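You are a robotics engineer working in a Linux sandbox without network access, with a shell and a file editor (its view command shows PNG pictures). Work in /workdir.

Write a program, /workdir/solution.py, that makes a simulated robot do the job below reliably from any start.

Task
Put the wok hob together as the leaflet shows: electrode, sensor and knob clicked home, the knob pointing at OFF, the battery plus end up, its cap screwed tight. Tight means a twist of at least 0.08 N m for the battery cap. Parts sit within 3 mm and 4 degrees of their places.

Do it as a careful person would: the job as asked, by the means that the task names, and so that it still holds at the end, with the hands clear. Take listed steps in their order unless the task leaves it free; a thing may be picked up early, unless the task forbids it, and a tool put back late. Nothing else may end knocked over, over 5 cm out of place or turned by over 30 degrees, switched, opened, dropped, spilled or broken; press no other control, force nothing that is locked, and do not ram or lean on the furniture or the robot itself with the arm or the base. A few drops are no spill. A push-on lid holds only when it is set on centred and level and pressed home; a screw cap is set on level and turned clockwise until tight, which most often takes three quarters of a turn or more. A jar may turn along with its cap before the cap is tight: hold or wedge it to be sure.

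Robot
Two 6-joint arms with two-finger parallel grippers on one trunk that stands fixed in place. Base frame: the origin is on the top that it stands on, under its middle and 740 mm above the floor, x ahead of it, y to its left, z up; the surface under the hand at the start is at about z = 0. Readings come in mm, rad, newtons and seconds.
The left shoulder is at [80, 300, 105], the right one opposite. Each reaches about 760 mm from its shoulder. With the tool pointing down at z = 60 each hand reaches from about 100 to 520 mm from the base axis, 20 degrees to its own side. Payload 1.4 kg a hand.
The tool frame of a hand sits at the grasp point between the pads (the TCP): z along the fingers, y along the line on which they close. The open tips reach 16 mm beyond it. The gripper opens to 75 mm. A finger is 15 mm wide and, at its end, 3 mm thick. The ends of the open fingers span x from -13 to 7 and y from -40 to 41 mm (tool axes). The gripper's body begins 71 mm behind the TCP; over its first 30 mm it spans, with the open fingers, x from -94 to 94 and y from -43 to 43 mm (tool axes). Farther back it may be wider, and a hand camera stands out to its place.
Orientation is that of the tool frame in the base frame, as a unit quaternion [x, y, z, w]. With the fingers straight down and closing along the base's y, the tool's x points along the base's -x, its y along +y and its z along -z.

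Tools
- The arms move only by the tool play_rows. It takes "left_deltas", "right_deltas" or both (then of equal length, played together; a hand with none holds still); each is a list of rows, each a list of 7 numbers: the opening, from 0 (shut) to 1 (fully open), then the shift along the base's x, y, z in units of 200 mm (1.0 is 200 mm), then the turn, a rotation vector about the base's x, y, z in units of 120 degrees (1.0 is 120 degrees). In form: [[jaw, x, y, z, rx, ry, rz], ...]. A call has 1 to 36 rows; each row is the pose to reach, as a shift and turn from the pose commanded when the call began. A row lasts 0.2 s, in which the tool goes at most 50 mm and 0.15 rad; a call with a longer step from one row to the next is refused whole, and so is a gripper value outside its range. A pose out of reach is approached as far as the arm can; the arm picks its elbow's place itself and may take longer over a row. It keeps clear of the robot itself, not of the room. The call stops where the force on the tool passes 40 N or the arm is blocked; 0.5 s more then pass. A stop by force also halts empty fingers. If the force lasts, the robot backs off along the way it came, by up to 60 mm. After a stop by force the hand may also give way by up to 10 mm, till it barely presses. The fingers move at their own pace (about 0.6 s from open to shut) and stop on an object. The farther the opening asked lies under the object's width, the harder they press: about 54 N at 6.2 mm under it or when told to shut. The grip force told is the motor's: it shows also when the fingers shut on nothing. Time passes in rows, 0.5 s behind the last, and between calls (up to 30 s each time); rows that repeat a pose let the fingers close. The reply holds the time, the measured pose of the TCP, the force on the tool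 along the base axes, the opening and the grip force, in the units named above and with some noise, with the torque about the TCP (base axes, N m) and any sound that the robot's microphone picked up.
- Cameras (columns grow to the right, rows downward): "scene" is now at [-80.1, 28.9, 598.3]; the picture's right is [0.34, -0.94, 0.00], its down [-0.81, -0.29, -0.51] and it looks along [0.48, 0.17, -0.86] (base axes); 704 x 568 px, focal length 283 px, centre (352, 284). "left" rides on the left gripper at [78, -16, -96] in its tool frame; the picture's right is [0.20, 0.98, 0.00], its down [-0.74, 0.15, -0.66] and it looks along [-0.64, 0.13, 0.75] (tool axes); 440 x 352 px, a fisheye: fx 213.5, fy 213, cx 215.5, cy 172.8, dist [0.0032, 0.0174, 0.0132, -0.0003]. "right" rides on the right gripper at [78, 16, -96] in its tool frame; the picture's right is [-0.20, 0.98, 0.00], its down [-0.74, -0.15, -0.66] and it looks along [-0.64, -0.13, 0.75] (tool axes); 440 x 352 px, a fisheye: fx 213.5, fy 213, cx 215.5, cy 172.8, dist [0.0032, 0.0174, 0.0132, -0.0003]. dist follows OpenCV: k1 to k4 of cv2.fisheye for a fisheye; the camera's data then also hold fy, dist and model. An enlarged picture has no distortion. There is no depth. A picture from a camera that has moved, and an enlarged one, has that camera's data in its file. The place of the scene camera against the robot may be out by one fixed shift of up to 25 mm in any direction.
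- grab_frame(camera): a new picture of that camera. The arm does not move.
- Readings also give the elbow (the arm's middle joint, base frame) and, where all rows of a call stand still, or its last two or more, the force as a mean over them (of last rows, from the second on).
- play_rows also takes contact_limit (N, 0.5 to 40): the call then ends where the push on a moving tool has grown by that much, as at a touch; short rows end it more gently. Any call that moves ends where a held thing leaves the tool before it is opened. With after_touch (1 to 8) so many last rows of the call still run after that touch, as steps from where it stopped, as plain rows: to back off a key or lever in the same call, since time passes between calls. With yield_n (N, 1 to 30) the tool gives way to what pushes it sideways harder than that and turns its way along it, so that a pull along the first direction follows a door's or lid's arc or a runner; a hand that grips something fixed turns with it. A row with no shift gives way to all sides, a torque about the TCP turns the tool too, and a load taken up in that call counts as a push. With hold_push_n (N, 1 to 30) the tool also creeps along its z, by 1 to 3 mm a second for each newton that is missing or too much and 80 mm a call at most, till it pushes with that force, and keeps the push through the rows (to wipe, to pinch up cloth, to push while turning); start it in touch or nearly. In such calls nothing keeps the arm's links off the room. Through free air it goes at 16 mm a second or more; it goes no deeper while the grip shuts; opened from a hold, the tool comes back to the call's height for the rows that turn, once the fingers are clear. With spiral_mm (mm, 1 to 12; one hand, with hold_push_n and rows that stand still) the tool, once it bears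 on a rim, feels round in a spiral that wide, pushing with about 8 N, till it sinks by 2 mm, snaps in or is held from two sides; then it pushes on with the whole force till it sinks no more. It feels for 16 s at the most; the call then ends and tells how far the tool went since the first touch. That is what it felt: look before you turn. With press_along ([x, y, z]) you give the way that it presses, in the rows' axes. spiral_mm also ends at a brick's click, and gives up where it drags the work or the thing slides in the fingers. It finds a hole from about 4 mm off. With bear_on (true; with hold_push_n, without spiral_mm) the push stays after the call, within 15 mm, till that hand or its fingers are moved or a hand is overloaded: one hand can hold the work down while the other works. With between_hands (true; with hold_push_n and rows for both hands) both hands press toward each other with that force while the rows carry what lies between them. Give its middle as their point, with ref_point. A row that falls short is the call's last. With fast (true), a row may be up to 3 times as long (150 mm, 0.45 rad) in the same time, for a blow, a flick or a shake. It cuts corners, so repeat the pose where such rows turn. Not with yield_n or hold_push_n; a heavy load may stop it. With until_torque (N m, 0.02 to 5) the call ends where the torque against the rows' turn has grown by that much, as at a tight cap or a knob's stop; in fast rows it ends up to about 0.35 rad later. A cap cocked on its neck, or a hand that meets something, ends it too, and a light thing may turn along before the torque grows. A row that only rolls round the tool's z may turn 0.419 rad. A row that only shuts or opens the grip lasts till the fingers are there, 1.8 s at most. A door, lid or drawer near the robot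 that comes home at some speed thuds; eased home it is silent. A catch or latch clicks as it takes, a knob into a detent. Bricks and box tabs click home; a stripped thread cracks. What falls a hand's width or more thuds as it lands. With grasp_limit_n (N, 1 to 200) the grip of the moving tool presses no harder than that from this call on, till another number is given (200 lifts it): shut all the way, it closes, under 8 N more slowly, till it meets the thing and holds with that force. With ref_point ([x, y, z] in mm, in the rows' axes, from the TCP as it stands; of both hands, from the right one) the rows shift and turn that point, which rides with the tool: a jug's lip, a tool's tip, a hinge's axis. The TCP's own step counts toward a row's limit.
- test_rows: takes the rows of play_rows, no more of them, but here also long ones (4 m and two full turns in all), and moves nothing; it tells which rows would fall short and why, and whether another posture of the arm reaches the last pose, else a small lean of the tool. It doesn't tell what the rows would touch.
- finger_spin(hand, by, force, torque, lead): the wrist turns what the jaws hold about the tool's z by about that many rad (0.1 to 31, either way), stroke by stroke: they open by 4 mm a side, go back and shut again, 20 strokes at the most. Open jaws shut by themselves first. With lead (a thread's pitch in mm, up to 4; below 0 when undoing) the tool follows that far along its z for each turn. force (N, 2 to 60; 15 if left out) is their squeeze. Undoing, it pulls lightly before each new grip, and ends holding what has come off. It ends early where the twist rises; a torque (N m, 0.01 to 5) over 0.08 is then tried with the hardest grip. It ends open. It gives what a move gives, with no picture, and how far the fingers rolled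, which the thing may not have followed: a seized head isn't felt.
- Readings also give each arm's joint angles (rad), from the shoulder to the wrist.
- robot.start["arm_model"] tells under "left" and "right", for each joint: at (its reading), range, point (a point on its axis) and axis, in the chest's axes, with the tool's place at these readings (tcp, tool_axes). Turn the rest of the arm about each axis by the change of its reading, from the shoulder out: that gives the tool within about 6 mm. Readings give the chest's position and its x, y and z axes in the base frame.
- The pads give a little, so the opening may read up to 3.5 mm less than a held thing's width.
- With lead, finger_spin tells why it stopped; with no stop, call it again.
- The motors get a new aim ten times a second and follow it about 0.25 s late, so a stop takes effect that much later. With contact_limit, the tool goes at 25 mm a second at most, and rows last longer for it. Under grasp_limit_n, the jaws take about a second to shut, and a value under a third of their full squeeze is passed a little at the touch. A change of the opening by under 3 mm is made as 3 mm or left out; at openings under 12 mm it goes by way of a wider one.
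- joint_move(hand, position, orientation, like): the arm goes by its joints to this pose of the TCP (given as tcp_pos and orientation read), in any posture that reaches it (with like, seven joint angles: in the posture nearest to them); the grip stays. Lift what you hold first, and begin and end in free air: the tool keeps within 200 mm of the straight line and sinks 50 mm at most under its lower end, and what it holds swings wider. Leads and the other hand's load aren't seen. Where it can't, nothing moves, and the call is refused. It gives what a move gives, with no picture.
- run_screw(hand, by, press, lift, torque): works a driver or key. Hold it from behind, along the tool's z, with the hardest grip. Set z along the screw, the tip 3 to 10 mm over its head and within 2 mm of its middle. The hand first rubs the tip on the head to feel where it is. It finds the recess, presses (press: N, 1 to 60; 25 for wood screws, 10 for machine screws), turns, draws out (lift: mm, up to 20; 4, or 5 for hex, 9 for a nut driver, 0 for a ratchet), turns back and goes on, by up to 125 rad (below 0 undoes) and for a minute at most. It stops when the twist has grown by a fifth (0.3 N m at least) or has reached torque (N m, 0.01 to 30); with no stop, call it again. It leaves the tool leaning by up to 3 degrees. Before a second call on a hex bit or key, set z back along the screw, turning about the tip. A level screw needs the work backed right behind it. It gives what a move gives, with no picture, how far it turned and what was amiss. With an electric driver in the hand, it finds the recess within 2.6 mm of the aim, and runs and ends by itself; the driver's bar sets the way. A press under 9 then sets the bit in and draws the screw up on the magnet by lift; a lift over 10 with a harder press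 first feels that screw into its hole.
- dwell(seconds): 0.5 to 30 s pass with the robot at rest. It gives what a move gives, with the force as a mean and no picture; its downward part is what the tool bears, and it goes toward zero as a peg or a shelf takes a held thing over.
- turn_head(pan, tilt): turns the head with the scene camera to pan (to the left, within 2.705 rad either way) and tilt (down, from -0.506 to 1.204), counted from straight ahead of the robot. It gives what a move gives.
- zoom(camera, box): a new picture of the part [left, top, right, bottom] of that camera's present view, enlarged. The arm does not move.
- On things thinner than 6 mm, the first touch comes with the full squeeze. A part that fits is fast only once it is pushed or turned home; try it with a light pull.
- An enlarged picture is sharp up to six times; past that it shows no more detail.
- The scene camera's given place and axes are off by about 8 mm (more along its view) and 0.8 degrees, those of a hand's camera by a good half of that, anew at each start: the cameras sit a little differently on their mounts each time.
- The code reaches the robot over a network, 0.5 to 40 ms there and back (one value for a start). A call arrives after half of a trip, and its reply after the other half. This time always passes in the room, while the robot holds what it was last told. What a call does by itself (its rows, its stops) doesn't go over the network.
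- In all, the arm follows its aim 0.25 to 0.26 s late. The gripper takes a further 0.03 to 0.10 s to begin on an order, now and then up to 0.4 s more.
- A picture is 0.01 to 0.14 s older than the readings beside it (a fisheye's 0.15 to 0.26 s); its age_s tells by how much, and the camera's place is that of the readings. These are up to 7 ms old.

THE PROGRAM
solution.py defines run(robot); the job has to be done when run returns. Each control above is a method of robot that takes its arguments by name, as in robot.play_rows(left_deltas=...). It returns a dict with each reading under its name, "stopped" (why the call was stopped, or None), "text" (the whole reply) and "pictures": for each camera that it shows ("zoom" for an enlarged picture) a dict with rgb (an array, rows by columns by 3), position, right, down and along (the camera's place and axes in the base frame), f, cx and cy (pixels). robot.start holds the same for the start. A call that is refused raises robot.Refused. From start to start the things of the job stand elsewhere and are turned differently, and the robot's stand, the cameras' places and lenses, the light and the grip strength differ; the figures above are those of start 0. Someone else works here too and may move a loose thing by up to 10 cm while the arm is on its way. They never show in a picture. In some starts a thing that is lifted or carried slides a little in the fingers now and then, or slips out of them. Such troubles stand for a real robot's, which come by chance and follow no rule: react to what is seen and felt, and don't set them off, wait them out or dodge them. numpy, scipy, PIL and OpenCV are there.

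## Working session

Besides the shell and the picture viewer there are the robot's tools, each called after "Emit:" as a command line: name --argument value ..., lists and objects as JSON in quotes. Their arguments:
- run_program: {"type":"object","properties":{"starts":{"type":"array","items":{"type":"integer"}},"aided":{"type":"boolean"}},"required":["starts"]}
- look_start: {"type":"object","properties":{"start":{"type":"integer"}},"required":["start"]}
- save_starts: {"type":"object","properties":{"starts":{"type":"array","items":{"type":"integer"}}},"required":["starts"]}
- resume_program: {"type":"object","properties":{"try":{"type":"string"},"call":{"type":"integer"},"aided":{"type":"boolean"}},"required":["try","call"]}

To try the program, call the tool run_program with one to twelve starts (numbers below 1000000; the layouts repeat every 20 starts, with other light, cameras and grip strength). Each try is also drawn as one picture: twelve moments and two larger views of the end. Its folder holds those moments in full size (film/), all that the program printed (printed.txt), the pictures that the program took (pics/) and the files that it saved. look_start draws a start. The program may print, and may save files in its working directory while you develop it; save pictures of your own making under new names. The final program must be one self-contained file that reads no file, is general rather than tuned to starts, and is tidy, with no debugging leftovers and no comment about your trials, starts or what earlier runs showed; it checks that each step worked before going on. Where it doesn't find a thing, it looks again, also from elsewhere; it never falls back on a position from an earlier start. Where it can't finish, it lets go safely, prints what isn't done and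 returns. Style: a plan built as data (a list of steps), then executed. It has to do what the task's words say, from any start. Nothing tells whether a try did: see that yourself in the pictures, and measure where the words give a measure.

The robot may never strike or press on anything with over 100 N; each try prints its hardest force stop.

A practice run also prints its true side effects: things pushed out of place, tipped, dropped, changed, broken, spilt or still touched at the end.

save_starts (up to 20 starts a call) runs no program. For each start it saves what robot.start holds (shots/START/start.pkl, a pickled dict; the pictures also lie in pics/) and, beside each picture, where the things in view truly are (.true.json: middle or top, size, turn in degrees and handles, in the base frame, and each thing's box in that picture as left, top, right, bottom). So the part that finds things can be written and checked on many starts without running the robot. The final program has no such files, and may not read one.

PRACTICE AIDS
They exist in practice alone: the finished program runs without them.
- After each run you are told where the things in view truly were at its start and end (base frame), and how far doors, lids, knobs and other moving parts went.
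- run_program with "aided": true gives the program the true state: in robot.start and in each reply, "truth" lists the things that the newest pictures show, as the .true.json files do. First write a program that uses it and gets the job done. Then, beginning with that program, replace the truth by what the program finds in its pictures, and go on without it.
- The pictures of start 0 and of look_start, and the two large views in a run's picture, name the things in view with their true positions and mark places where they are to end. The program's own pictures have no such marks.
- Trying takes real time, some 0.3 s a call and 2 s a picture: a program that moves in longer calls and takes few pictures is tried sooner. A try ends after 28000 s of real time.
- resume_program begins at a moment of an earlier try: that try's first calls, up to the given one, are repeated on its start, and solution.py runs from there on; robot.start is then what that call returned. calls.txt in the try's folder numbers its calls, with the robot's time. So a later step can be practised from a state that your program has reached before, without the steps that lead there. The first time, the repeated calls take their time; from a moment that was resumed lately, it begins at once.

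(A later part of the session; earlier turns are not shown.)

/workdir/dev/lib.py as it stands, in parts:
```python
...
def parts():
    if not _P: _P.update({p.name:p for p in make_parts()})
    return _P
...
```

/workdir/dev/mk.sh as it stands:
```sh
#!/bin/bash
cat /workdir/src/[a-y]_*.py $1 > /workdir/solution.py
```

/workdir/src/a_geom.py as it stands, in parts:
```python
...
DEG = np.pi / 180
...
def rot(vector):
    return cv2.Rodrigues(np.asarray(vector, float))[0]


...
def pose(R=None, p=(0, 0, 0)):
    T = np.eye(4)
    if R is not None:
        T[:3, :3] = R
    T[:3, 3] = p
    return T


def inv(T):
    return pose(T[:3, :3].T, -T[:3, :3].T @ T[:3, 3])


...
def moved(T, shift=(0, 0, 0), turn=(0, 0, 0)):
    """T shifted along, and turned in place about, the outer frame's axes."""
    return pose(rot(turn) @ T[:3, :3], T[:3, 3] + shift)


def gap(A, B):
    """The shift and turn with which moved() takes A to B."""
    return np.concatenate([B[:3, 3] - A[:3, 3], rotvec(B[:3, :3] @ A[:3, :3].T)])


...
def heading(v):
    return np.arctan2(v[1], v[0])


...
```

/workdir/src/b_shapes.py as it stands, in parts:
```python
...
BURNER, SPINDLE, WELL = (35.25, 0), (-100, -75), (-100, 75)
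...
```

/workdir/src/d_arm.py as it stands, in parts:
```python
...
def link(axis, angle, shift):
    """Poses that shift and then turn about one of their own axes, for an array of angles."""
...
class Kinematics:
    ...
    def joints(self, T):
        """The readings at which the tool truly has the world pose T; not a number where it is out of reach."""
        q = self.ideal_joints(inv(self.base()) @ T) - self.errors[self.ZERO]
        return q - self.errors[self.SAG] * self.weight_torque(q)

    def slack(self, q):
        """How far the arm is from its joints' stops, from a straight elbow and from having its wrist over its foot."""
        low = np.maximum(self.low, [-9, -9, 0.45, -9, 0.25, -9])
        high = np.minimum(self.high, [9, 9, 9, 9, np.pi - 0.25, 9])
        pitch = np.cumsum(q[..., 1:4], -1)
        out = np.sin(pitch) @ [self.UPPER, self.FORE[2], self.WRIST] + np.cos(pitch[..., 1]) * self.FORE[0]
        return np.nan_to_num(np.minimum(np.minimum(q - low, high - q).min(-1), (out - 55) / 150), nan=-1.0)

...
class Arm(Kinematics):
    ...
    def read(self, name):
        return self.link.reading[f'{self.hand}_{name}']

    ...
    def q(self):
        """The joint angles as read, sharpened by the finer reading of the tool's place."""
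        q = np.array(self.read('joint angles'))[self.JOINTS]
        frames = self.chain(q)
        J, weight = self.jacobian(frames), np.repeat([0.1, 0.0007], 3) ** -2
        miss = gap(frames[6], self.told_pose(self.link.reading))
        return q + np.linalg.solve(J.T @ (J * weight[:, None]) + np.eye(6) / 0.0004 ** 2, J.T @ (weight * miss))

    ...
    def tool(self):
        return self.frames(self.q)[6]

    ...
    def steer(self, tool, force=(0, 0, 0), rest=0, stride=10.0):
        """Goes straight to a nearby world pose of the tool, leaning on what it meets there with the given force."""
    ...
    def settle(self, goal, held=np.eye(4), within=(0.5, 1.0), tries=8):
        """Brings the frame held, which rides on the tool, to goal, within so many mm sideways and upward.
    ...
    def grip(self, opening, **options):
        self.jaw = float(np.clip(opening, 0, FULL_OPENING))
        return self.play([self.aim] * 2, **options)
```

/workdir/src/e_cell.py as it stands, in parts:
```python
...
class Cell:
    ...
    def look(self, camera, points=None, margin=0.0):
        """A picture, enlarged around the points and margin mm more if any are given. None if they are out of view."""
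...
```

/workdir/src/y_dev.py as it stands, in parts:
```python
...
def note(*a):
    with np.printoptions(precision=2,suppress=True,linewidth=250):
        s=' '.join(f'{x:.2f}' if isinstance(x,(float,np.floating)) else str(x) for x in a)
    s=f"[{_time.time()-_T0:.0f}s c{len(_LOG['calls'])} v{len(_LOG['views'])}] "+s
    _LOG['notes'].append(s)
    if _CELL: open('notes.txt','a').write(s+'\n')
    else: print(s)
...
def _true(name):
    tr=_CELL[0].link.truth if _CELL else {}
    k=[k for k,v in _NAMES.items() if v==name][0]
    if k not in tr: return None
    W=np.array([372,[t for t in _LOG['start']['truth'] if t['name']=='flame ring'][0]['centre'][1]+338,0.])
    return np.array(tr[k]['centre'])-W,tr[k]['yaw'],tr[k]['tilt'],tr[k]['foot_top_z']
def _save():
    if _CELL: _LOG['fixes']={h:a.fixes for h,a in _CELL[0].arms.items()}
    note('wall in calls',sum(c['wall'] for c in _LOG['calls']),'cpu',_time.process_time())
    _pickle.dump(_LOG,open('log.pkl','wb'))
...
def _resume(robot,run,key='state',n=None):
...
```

```bash
cd /workdir; cat runs/014_start10/notes.txt | cut -c1-200
```

```text
[5s c1 v0] range [-2.58 -1.54  0.03 -1.54  0.03 -2.06] [3.02 2.06 3.05 1.54 3.11 2.06]
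[6s c2 v1] cap (array([-100.,   75.,   89.]), -16.0, 0, [76.0, 101.0]) felt [0.03 0.82 4.55] [0.7  0.25 1.65 1.27 1.54 0.15] 28.70
[10s c3 v1]  s 0 [0.1  0.1  0.02] [ 0.05  0.14 -0.6 ] z 76.53 [-0.11, 0.18, 0.0] [0.0, 1.8, 3.4] 2.30
[15s c4 v1]  s 1 [ 0.17  0.1  -0.03] [-0.02 -0.13 -0.88] z 76.56 [0.06, -0.23, 0.0] [-1.4, 1.1, 1.3] -4.52
[20s c5 v1]  s 2 [ 0.21  0.3  -0.05] [-0.15 -0.06 -0.98] z 76.61 [0.15, -0.21, 0.02] [1.0, -1.4, 3.3] -11.31
[20s c6 v2] cap (array([-100.,   75.,   89.]), -40.0, 0, [76.0, 101.0]) felt [-0.19  0.53  4.61] [ 0.75  0.25  1.64  1.27  1.54 -0.2 ] 28.70
[25s c7 v2]  s 3 [ 0.38 -0.01  0.25] [-0.27 -0.26 -0.71] z 76.37 [0.02, -0.26, 0.03] [-0.6, 1.1, 4.9] -18.61
[29s c8 v2]  s 4 [0.38 0.15 0.04] [-0.03 -0.13 -0.8 ] z 76.32 [0.12, 0.04, 0.01] [1.0, -1.8, 4.7] -25.60
[33s c9 v2]  s 5 [ 0.71  0.56 -0.05] [-0.09 -0.2  -0.93] z 76.37 [0.07, 0.07, 0.08] [0.5, -2.2, 4.5] -32.49
[34s c10 v3] cap (array([-100.,   75.,   89.]), -64.0, 0, [76.0, 101.0]) felt [-0.68  0.27  4.37] [ 0.8   0.22  1.67  1.27  1.54 -0.57] 28.70
[38s c11 v3]  s 6 [ 0.66  0.22 -0.18] [ 0.1  -0.3  -0.83] z 76.55 [0.09, 0.05, 0.06] [0.3, -1.5, 4.6] -39.89
[42s c12 v3]  s 7 [0.78 0.42 0.27] [ 0.27 -0.34 -1.11] z 76.28 [0.07, 0.15, 0.1] [1.2, -2.4, 4.6] -46.90
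[46s c13 v3]  s 8 [0.97 0.27 0.  ] [ 0.28 -0.45 -0.75] z 76.28 [0.1, 0.08, 0.07] [0.0, -1.2, 4.6] -54.59
[46s c14 v4] cap (array([-100.,   75.,   89.]), -88.0, 0, [76.0, 101.0]) felt [-0.94  0.55  4.28] [ 0.84  0.18  1.73  1.26  1.53 -0.95] 28.70
[50s c15 v4]  s 9 [1.14 0.57 0.11] [ 0.21 -0.36 -0.59] z 76.17 [0.12, 0.22, 0.05] [1.0, -0.6, 3.7] -62.01
[54s c16 v4]  s 10 [1.24 0.24 0.14] [ 0.35 -0.48 -0.9 ] z 76.03 [0.14, 0.19, 0.0] [0.8, -1.6, 4.8] -69.39
[58s c17 v4]  s 11 [ 1.07 -0.02 -0.18] [ 0.3  -0.54 -0.71] z 76.21 [0.02, 0.01, 0.01] [0.4, -1.0, 4.7] -77.30
[59s c18 v5] cap (array([-100.,   75.,   88.]), -112.0, 0, [76.0, 101.0]) felt [-1.04  0.84  4.21] [ 0.86  0.11  1.8   1.25  1.53 -1.35] 28.70
[63s c19 v5]  s 12 [ 1.14 -0.2  -0.05] [ 0.19 -0.57 -0.75] z 76.26 [0.06, 0.03, -0.01] [0.4, -1.7, 4.6] -85.04
[67s c20 v5]  s 13 [ 1.37 -0.4   0.03] [ 0.09 -0.54 -0.56] z 76.23 [0.08, 0.09, 0.03] [1.3, -1.9, 4.0] -93.12
[71s c21 v5]  s 14 [ 1.1  -0.78  0.06] [-0.05 -0.51 -1.02] z 76.17 [-0.2, -0.02, 0.02] [-0.3, -0.7, 3.5] -100.80
[72s c22 v6] cap (array([-100.,   75.,   88.]), -136.0, 0, [76.0, 101.0]) felt [-1.07  1.6   4.17] [ 0.86  0.05  1.87  1.25  1.53 -1.76] 28.70
[76s c23 v6]  s 15 [ 1.01 -1.06  0.2 ] [-0.27 -0.27 -0.85] z 75.97 [-0.3, -0.12, 0.05] [-0.1, -0.7, 4.7] -109.09
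[81s c26 v6]  s 0 [-4.89 -0.77 -0.57] [-0.35  1.41  0.07] z 77.27 [-0.01, 0.0, -0.04] [-0.9, 1.1, -0.5] -78.89
[84s c27 v6]  s 1 [-3.09 -0.51 -0.02] [-0.57  0.94  0.25] z 76.73 [-0.01, 0.02, -0.01] [-1.0, 0.4, -1.1] -50.87
[86s c28 v6]  s 2 [-2.44  0.21 -0.21] [-0.07  0.94  0.21] z 76.91 [-0.01, -0.05, 0.0] [-1.4, 1.3, -0.8] -24.18
[87s c29 v6]  s 3 [-0.49  0.45 -0.04] [-0.16  0.61  0.08] z 76.74 [0.02, -0.01, -0.02] [-0.5, 0.1, -0.7] 2.17
[89s c30 v6]  s 4 [-0.78 -0.08  1.78] [-0.55  0.19  0.53] z 74.92 [0.0, 0.0, -0.04] [1.6, -0.9, -0.1] 27.92
[90s c31 v6]  s 5 [-0.4   1.27 -0.34] [-0.19  0.16  0.4 ] z 77.04 [-0.01, 0.02, -0.02] [0.8, -0.4, 0.0] 55.13
[91s c32 v6]  s 6 [-0.52 -0.18  0.75] [-0.16 -0.13  0.34] z 75.95 [0.04, 0.03, -0.03] [0.9, -1.0, 0.7] 83.47
[94s c34 v7] cap (array([-100.,   75.,   88.]), -143.0, 0, [76.0, 101.0]) felt [0.83 3.73 4.12] [0.56 0.09 1.84 1.24 1.54 1.46] 28.60
[98s c35 v7]  s 0 [-0.22 -0.33  0.6 ] [ 0.03  0.24 -0.74] z 75.52 [0.0, -0.09, 0.06] [-1.7, -0.3, 1.8] 76.60
[102s c36 v7]  s 1 [-0.35  0.44  0.01] [ 0.24  0.09 -0.55] z 75.51 [-0.13, -0.18, 0.08] [-1.1, 0.0, 3.5] 68.69
[106s c37 v7]  s 2 [-0.13  0.72  0.01] [ 0.26  0.15 -1.05] z 75.49 [0.23, 0.27, 0.0] [-1.3, 0.2, 3.1] 61.70
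[106s c38 v8] cap (array([-100.,   75.,   88.]), -165.0, 0, [76.0, 101.0]) felt [0.96 3.01 3.49] [0.58 0.15 1.77 1.24 1.53 1.08] 28.60
[110s c39 v8]  s 3 [-0.41  0.63  0.05] [ 0.3   0.15 -1.34] z 75.44 [0.34, 0.25, 0.07] [-0.4, 0.0, 3.5] 54.48
[114s c40 v8]  s 4 [-0.58  1.05  0.08] [ 0.36  0.23 -1.11] z 75.35 [0.26, 0.17, 0.04] [-1.4, -0.2, 2.6] 47.00
[118s c41 v8]  s 5 [-1.32  0.87 -0.01] [ 0.59  0.33 -0.86] z 75.36 [0.0, -0.03, 0.09] [2.0, -2.1, 3.3] 39.39
[119s c42 v9] cap (array([-100.,   75.,   88.]), 170.0, 0, [75.0, 100.0]) felt [2.16 2.86 3.36] [0.61 0.2  1.71 1.25 1.53 0.69] 28.60
[123s c43 v9]  s 6 [-0.48  1.92  0.26] [ 0.7   0.37 -1.22] z 75.10 [-0.02, -0.02, 0.07] [-0.6, 0.6, 3.0] 32.78
[127s c44 v9]  s 7 [-0.58  1.77 -0.14] [ 0.59  0.16 -1.06] z 75.24 [-0.11, -0.12, 0.05] [-2.3, 1.2, 2.1] 25.50
[130s c45 v9]  s 8 [-0.29  1.86 -0.01] [ 0.71  0.12 -0.88] z 75.25 [0.16, -0.05, 0.04] [-0.1, -1.5, 4.0] 18.31
[131s c46 v10] cap (array([-100.,   75.,   88.]), 147.0, 0, [75.0, 100.0]) felt [1.12 1.87 3.25] [0.66 0.24 1.66 1.26 1.53 0.32] 28.60
[135s c47 v10]  s 9 [-0.41  2.47  0.17] [ 0.67  0.28 -1.  ] z 75.08 [0.05, 0.14, 0.08] [1.2, -1.3, 4.2] 11.58
[138s c48 v10]  s 10 [-0.63  1.7  -0.25] [ 0.78  0.21 -0.96] z 75.34 [0.26, -0.07, 0.04] [0.2, -2.3, 2.5] 4.40
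[142s c49 v10]  s 11 [-0.37  1.9  -0.03] [ 0.83  0.21 -1.08] z 75.36 [0.13, -0.1, 0.03] [-0.5, -0.9, 2.3] -2.40
[142s c50 v11] cap (array([-100.,   75.,   88.]), 123.0, 0, [75.0, 100.0]) felt [1.2  1.83 3.36] [ 0.72  0.25  1.65  1.26  1.53 -0.04] 28.60
[146s c51 v11]  s 12 [-0.27  2.14  0.22] [ 0.78  0.07 -0.65] z 75.15 [0.05, -0.08, 0.05] [0.5, -0.4, 2.1] -9.71
[149s c52 v11]  s 13 [0.49 2.73 0.16] [ 0.75 -0.04 -0.59] z 74.98 [-0.05, 0.06, 0.05] [-1.1, 0.0, 3.8] -16.59
[153s c53 v11]  s 14 [ 0.37  2.21 -0.08] [ 0.99 -0.14 -1.05] z 75.06 [0.05, -0.15, 0.02] [0.1, -2.6, 4.2] -23.39
[154s c54 v12] cap (array([-100.,   75.,   88.]), 99.0, 0, [75.0, 100.0]) felt [0.46 1.52 3.06] [ 0.77  0.23  1.66  1.26  1.53 -0.41] 28.60
[158s c55 v12]  s 15 [ 0.56  2.87 -0.25] [ 1.03 -0.02 -0.35] z 75.31 [0.14, 0.17, 0.08] [2.9, -5.2, 5.2] -30.89
[161s c56 v12]  s 16 [0.87 2.25 0.21] [ 1.1  -0.32 -0.71] z 75.10 [0.01, -0.01, 0.04] [0.2, -3.8, 5.3] -37.85
[165s c57 v12]  s 17 [ 0.93  2.01 -0.03] [ 0.79 -0.39 -0.57] z 75.13 [-0.1, -0.01, 0.02] [-1.1, -3.8, 4.6] -45.06
[166s c58 v13] cap (array([-100.,   75.,   87.]), 74.0, 0, [75.0, 100.0]) felt [-0.1   1.72  3.13] [ 0.82  0.2   1.71  1.26  1.53 -0.79] 28.60
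[169s c59 v13]  s 18 [1.45 1.98 0.3 ] [ 0.9  -0.63 -0.44] z 74.83 [0.04, -0.31, 0.06] [-0.4, -3.9, 4.6] -52.51
[173s c60 v13]  s 19 [ 1.73  1.93 -0.05] [ 0.86 -0.45  0.06] z 74.88 [0.04, 0.27, 0.09] [0.8, -4.0, 5.3] -60.18
[176s c61 v13]  s 20 [1.92 1.96 0.11] [ 0.9  -0.57  0.26] z 74.77 [0.01, 0.19, 0.04] [0.8, -4.6, 4.6] -67.87
[177s c62 v14] cap (array([-100.,   75.,   87.]), 50.0, 0, [75.0, 100.0]) felt [-1.09  1.77  2.77] [ 0.85  0.14  1.78  1.24  1.53 -1.18] 28.60
[181s c63 v14]  s 21 [2.29 1.54 0.25] [ 0.7  -0.76  0.03] z 74.51 [-0.13, 0.01, 0.05] [-2.3, -4.3, 5.3] -75.26
[185s c64 v14]  s 22 [ 2.37  1.27 -0.1 ] [ 0.76 -0.88  0.22] z 74.62 [0.08, 0.09, 0.04] [-0.9, -4.8, 6.1] -83.30
[190s c65 v14]  s 23 [2.56 0.88 0.23] [ 0.7  -0.83  0.82] z 74.39 [0.13, 0.21, 0.04] [-0.2, -3.7, 5.5] -91.78
[190s c66 v15] cap (array([-100.,   75.,   87.]), 25.0, 0, [75.0, 100.0]) felt [-1.72  2.86  2.39] [ 0.86  0.07  1.86  1.24  1.53 -1.6 ] 28.60
[194s c67 v15]  s 24 [2.45 0.57 0.05] [ 0.34 -1.02  0.48] z 74.34 [-0.13, 0.01, 0.03] [-1.5, -3.5, 7.4] -99.52
[198s c68 v15]  s 25 [2.65 0.29 0.02] [ 0.22 -0.92  1.15] z 74.32 [0.03, 0.1, 0.07] [-2.4, -5.9, 6.1] -108.38
[206s c71 v15]  s 0 [ -8.95 -18.3   -1.25] [-3.54  2.04  0.25] z 75.30 [-0.05, 0.0, 0.04] [-0.9, 0.0, 1.4] -81.27
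[207s c72 v15]  s 1 [ -1.98 -14.43  -1.48] [-3.78  0.97  0.28] z 75.53 [0.05, 0.01, -0.01] [-0.7, 1.0, -0.6] -52.43
[211s c73 v15]  s 2 [ 7.67 -9.38 -0.02] [-3.4  -1.37  0.73] z 74.07 [0.06, 0.07, -0.05] [-2.7, 1.1, -1.6] -25.79
[215s c74 v15]  s 3 [ 9.83 -0.49  0.57] [-1.63 -2.44  0.36] z 73.48 [0.01, 0.07, -0.03] [-4.1, -0.4, 0.1] 0.53
[219s c75 v15]  s 4 [-4.46  4.9   1.19] [-0.6   0.02  0.47] z 72.86 [-0.01, 0.08, -0.01] [0.7, -3.9, 0.5] 26.19
[222s c76 v15]  s 5 [-7.07 -2.61  1.99] [-1.38  0.76  0.47] z 72.06 [-0.03, 0.04, 0.0] [0.7, -0.6, 0.1] 52.42
[223s c77 v15]  s 6 [-4.18 -2.24  1.41] [-1.    0.61  0.42] z 72.64 [-0.01, 0.0, -0.09] [0.8, -1.6, 0.9] 81.17
[226s c79 v16] cap (array([-100.,   75.,   88.]), 161.0, 0, [75.0, 100.0]) felt [12.97 19.33  0.92] [0.52 0.07 1.86 1.21 1.57 1.43] 0.00
[228s c80 v16]  s 0 [ 0.88 -6.79  6.95] [-2.13 -0.14 -0.46] z 65.97 [0.01, 0.04, 0.0] [-0.8, -0.2, -0.6] 74.30
[231s c81 v16]  s 1 [-0.96 -4.57  1.13] [-1.49  0.4  -0.6 ] z 64.84 [0.02, -0.01, 0.06] [-1.4, 1.8, 2.8] 66.67
[234s c82 v16]  s 2 [-1.47 -3.    0.03] [-1.17  0.56 -0.8 ] z 64.81 [-0.03, 0.07, 0.05] [-1.3, 1.7, 2.4] 59.29
[234s c83 v17] cap (array([-100.,   75.,   88.]), 162.0, 0, [75.0, 100.0]) felt [14.43 22.33 -7.19] [0.53 0.13 1.83 1.18 1.58 1.03] 0.00
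[237s c84 v17]  s 3 [-2.24 -1.13  0.03] [-0.82  0.71 -0.79] z 64.78 [-0.1, 0.05, 0.07] [-0.2, 3.5, 3.5] 51.82
[241s c85 v17]  s 4 [-3.29 -0.2  -0.04] [-0.77  1.07 -0.7 ] z 64.82 [-0.09, 0.06, 0.05] [-0.6, 2.1, 3.2] 44.42
[244s c86 v17]  s 5 [-3.97  0.8   0.01] [-0.31  1.18 -0.74] z 64.81 [-0.12, 0.02, 0.02] [0.3, 2.2, 3.0] 37.00
[245s c87 v18] cap (array([-100.,   75.,   88.]), 163.0, 0, [75.0, 100.0]) felt [16.94 18.53 -7.19] [0.56 0.17 1.77 1.17 1.56 0.65] 0.00
[248s c88 v18]  s 6 [-4.38  1.5  -0.19] [ 0.02  1.41 -0.73] z 64.99 [-0.01, 0.08, 0.05] [0.2, 3.0, 3.2] 29.70
[252s c89 v18]  s 7 [-4.08  2.02  0.1 ] [ 0.44  1.57 -0.79] z 64.90 [0.02, 0.01, 0.04] [1.2, 1.5, 2.9] 22.51
[255s c90 v18]  s 8 [-3.46  2.29 -0.14] [ 0.59  1.65 -0.82] z 65.04 [-0.11, 0.0, 0.04] [1.4, 2.2, 3.1] 15.44
[255s c91 v19] cap (array([-100.,   75.,   88.]), 168.0, 0, [75.0, 100.0]) felt [16.43 17.04 -6.96] [0.6  0.19 1.75 1.16 1.54 0.27] 0.00
[259s c92 v19]  s 9 [-2.    2.56  0.05] [ 0.5   1.09 -0.78] z 64.99 [-0.03, 0.07, 0.05] [2.0, 2.1, 2.8] 8.32
[262s c93 v19]  s 10 [-1.09  3.03 -0.1 ] [ 0.75  0.95 -0.74] z 65.09 [-0.03, 0.08, 0.04] [1.9, 0.3, 4.6] 1.19
[265s c94 v19]  s 11 [-0.12  3.23  0.06] [ 1.26  0.59 -0.64] z 65.03 [-0.02, 0.06, 0.05] [1.7, 0.2, 4.0] -6.19
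[266s c95 v20] cap (array([-100.,   75.,   88.]), 172.0, 0, [75.0, 100.0]) felt [13.09 16.1  -6.97] [ 0.65  0.21  1.74  1.17  1.51 -0.11] 0.00
[270s c96 v20]  s 12 [0.36 2.33 0.  ] [ 1.07  0.46 -0.82] z 65.03 [-0.01, 0.11, 0.06] [3.4, -1.1, 4.2] -13.16
[273s c97 v20]  s 13 [0.1  1.76 0.14] [ 0.92  0.17 -1.13] z 64.89 [-0.06, 0.08, 0.07] [1.7, -0.5, 4.0] -20.13
[276s c98 v20]  s 14 [-0.61  1.2   0.1 ] [ 0.58  0.17 -0.87] z 64.79 [0.0, 0.11, 0.1] [2.7, -0.7, 3.9] -27.49
[277s c99 v21] cap (array([-100.,   75.,   88.]), 175.0, 0, [75.0, 100.0]) felt [13.58 18.13 -7.21] [ 0.69  0.21  1.73  1.19  1.51 -0.48] 0.00
[280s c100 v21]  s 15 [-1.64  0.33 -0.18] [ 0.65  0.17 -1.03] z 64.97 [-0.05, 0.15, 0.13] [4.6, -2.2, 5.0] -34.78
[283s c101 v21]  s 16 [-3.61  0.03  0.19] [ 0.04  0.85 -0.43] z 64.78 [-0.1, 0.11, 0.09] [4.6, -1.0, 5.1] -42.29
[286s c102 v21]  s 17 [-5.78  0.7  -0.18] [ 0.58  1.54 -0.97] z 64.96 [-0.07, 0.07, 0.13] [3.2, -0.5, 4.1] -49.20
[287s c103 v22] cap (array([-100.,   75.,   88.]), 178.0, 0, [75.0, 101.0]) felt [18.75 18.63 -7.04] [ 0.73  0.18  1.77  1.18  1.52 -0.86] 0.00
[290s c104 v22]  s 18 [-8.84  1.89 -0.15] [ 0.63  2.22 -0.33] z 65.11 [-0.06, 0.12, 0.11] [4.6, 1.0, 3.1] -57.11
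[292s c105 v22]  s 19 [-11.15   4.39   0.05] [ 1.02  2.99 -0.31] z 65.06 [-0.02, 0.13, 0.12] [6.3, -2.6, 4.0] -64.38
[296s c106 v22]  s 20 [-12.87   8.02  -0.06] [ 1.81  3.58 -0.67] z 65.12 [0.04, 0.15, 0.19] [7.8, -2.4, 2.9] -71.40
[296s c107 v23] cap (array([-100.,   75.,   88.]), 166.0, 0, [75.0, 100.0]) felt [25.84 11.31 -6.88] [ 0.77  0.13  1.83  1.15  1.53 -1.25] 0.00
[300s c108 v23]  s 21 [-13.93  12.66  -0.12] [ 3.21  4.43 -0.05] z 65.24 [0.0, 0.2, 0.12] [9.6, -2.6, 2.5] -79.40
[303s c109 v23]  s 22 [-14.71  16.87  -0.18] [4.17 4.64 0.12] z 65.42 [0.08, 0.15, 0.16] [10.3, -5.0, 1.8] -87.19
[304s c110 v24] cap (array([-100.,   75.,   88.]), 149.0, 0, [75.0, 100.0]) felt [27.67  2.46 -6.58] [ 0.78  0.08  1.88  1.11  1.52 -1.52] 0.00
[307s c111 v24]  s 23 [-14.43  21.81  -0.33] [5.84 4.71 1.32] z 65.75 [0.07, 0.05, 0.16] [11.9, -8.1, -0.3] -96.31
[307s c112 v25] cap (array([-100.,   75.,   88.]), 140.0, 0, [75.0, 100.0]) felt [27.4  -2.48 -6.25] [ 0.78  0.05  1.92  1.09  1.5  -1.68] 0.00
[311s c113 v25]  s 24 [-12.46  23.96  -0.9 ] [7.02 4.6  1.72] z 66.65 [0.06, 0.0, 0.21] [11.8, -9.8, -0.9] -104.78
[312s c114 v26] cap (array([-101.,   77.,   88.]), 131.0, 0, [75.0, 100.0]) felt [25.43 -4.63 -5.35] [ 0.78  0.02  1.95  1.08  1.48 -1.83] 0.00
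[316s c115 v26]  s 25 [18.91 -4.44  0.48] [ 2.18 -1.02  1.62] z 66.17 [0.01, -0.05, 0.0] [5.3, -6.2, 2.9] -112.99
[323s c118 v26]  s 0 [ 42.49 -34.62  -3.77] [-4.97 -7.62  0.16] z 73.26 [-0.02, -0.05, 0.0] [0.8, -0.2, -0.5] -89.20
[324s c119 v26]  s 1 [ 36.75 -25.53  -4.04] [-5.09 -8.59  0.4 ] z 73.53 [0.03, 0.03, -0.04] [-1.6, 0.9, -0.7] -63.31
[326s c120 v26]  s 2 [17.5  -9.27  0.06] [-3.3  -6.63  0.18] z 69.43 [0.0, -0.04, 0.01] [-1.0, 0.5, -1.0] -36.37
[327s c121 v26]  s 3 [ 9.43 -4.09  0.78] [-2.04 -5.42  0.12] z 68.71 [-0.02, 0.03, 0.0] [0.3, -0.7, 0.2] -9.27
[329s c122 v26]  s 4 [ 4.93 -1.89  0.57] [-1.38 -4.16  0.35] z 68.92 [0.04, 0.04, -0.02] [0.7, -0.8, 0.6] 18.92
[330s c123 v26]  s 5 [ 0.76 -1.1   0.41] [-0.97 -2.57  0.24] z 69.08 [0.01, 0.02, -0.04] [0.6, 0.4, 0.1] 49.31
[332s c124 v26]  s 6 [ 0.78 -0.77  1.11] [-0.97 -1.96  0.08] z 68.38 [-0.03, -0.03, -0.02] [1.5, 0.4, 0.1] 83.19
[333s c126 v27] cap (array([-109.,  115.,   87.]), -46.0, 0, [74.0, 99.0]) felt [-57.2   74.93  -3.51] [ 0.55 -0.41  2.27  1.16  1.67  1.46] 0.00
[334s c127 v28] cap (array([-109.,  115.,   87.]), -46.0, 0, [74.0, 99.0]) felt [-57.2   74.93  -3.51] [ 0.55 -0.41  2.27  1.16  1.67  1.46] 0.00
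[334s c127 v28] wall in calls 331.93 cpu 2.88
```

```bash
cd /workdir; cat > dev/e11.py <<'EOF'
def run(robot):
    c,S=_resume(robot,'012_start10')
    try:
        a=c.arms[S['hand']]; p=c.parts['battery cap']; a.load=p
        t=pose(p=(*WELL,72))
        def see():
            c.look('scene',p.centre,30); note('cap',_true(p.name),'felt',gap(t,a.tool@p.in_hand)[:3],a.q,a.opening)
        def stroke(n,step):
            goal=a.tool@p.in_hand; goal=pose(rot(Z*heading(goal[:3,0])),(*WELL,goal[2,3]))
            for i in range(n):
                tq=abs(a.read('ft_torque')[2])
                goal=moved(goal,Z*((a.tool@p.in_hand)[2,3]-goal[2,3])*(step<0),Z*(step if tq<.13 or step>0 else -3)*DEG)
                if a.slack(a.joints(goal@inv(p.in_hand)))<.05: break
                a.steer(goal@inv(p.in_hand),-2*Z*(step<0),rest=1,stride=25)
                m=gap(a.tool@p.in_hand,goal)
                note(' s',i,m[:3],m[3:]/DEG,'z',(a.tool@p.in_hand)[2,3],a.read('ft_torque'),a.read('force'),a.q[5]/DEG)
                if step<0 and (i%3==2 or abs(a.read('ft_torque')[2])>.13): see()
                if 'crack' in c.link.heard or abs(a.read('ft_torque')[2])>1.5: return True
            if step>0: a.settle(moved(goal,turn=-Z*step*DEG),p.in_hand)
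        see()
        for k in range(4):
            if stroke(30,-20 if k<2 else -10): break
            a.steer(a.tool); a.grip(65); stroke(12,30); a.grip(0); see()
        see()
    finally: _save()
EOF
cd dev; ./mk.sh e11.py
```

```text
(no output)
```

Emit:
resume_program --try "012_start10" --call 300 --aided true

```text
start 10: the program ran to its end; ended at 457 s after 165 calls; force stops 0; side effects: hob cell cap is still touched; picture: runs/015_start10/film.png
truly, at the start (base frame, mm): burner head middle [464.0, -175.0, 32.0], turned -90.0 degrees; flame ring middle [464.0, -308.0, 19.0], turned -90.0 degrees; ring cover middle [321.0, -286.0, 19.0], turned -6.0 degrees; inner flame crown middle [204.0, -127.0, 12.0], turned -180.0 degrees; inner flame cover middle [167.0, -335.0, 8.0], turned -3.0 degrees; wok stand middle [420.0, 285.0, 49.0], turned -90.0 degrees; knob collar middle [280.0, 316.0, 17.0], turned -17.0 degrees; hob battery middle [247.0, -335.0, 37.0], turned -90.0 degrees; spark electrode middle [278.0, -159.0, 18.0], turned -116.0 degrees; flame sensor middle [183.0, -234.0, 7.0], turned -166.0 degrees; hob knob middle [204.0, 187.0, 20.0], turned -88.0 degrees; battery cap middle [252.0, 458.0, 13.0], turned -50.0 degrees; orange t-shirt middle [368.0, -478.0, 36.0], its own corners (two of the hem, then the upper outer ends) [[372.0, -557.0, 5.0], [364.0, -485.0, 5.0], [466.0, -429.0, 5.0], [291.0, -533.0, 5.0]], the middle of its top edge [391.0, -394.0, 9.0], 21% lying open; washing basket middle [377.0, -481.0, 40.0], turned 0.0 degrees; gas rail leaflet middle [641.0, 265.0, 133.0], turned -90.0 degrees; wok hob case middle [372.0, 30.0, 53.0], turned -90.0 degrees
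truly, at the end (base frame, mm): burner head middle [464.0, -175.0, 32.0], turned -90.0 degrees; flame ring middle [464.0, -308.0, 19.0], turned -90.0 degrees; ring cover middle [321.0, -286.0, 19.0], turned -6.0 degrees; inner flame crown middle [204.0, -127.0, 12.0], turned -180.0 degrees; inner flame cover middle [167.0, -335.0, 8.0], turned -3.0 degrees; wok stand middle [420.0, 285.0, 49.0], turned -90.0 degrees; knob collar middle [272.0, -45.0, 77.0], turned -97.0 degrees; spark electrode middle [278.0, -159.0, 18.0], turned -116.0 degrees; flame sensor middle [183.0, -234.0, 7.0], turned -166.0 degrees; hob knob middle [272.0, -45.0, 95.0], turned -90.0 degrees; battery cap middle [272.0, 105.0, 85.0], turned -16.0 degrees; wok hob case middle [372.0, 30.0, 53.0], turned -90.0 degrees; wok hob work board middle [372.0, 30.0, 13.0], turned -90.0 degrees; orange t-shirt middle [368.0, -478.0, 36.0], its own corners (two of the hem, then the upper outer ends) [[372.0, -557.0, 5.0], [364.0, -485.0, 5.0], [466.0, -429.0, 5.0], [291.0, -533.0, 5.0]], the middle of its top edge [391.0, -394.0, 9.0], 21% lying open; washing basket middle [377.0, -481.0, 40.0], turned 0.0 degrees; gas rail leaflet middle [641.0, 265.0, 133.0], turned -90.0 degrees
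```

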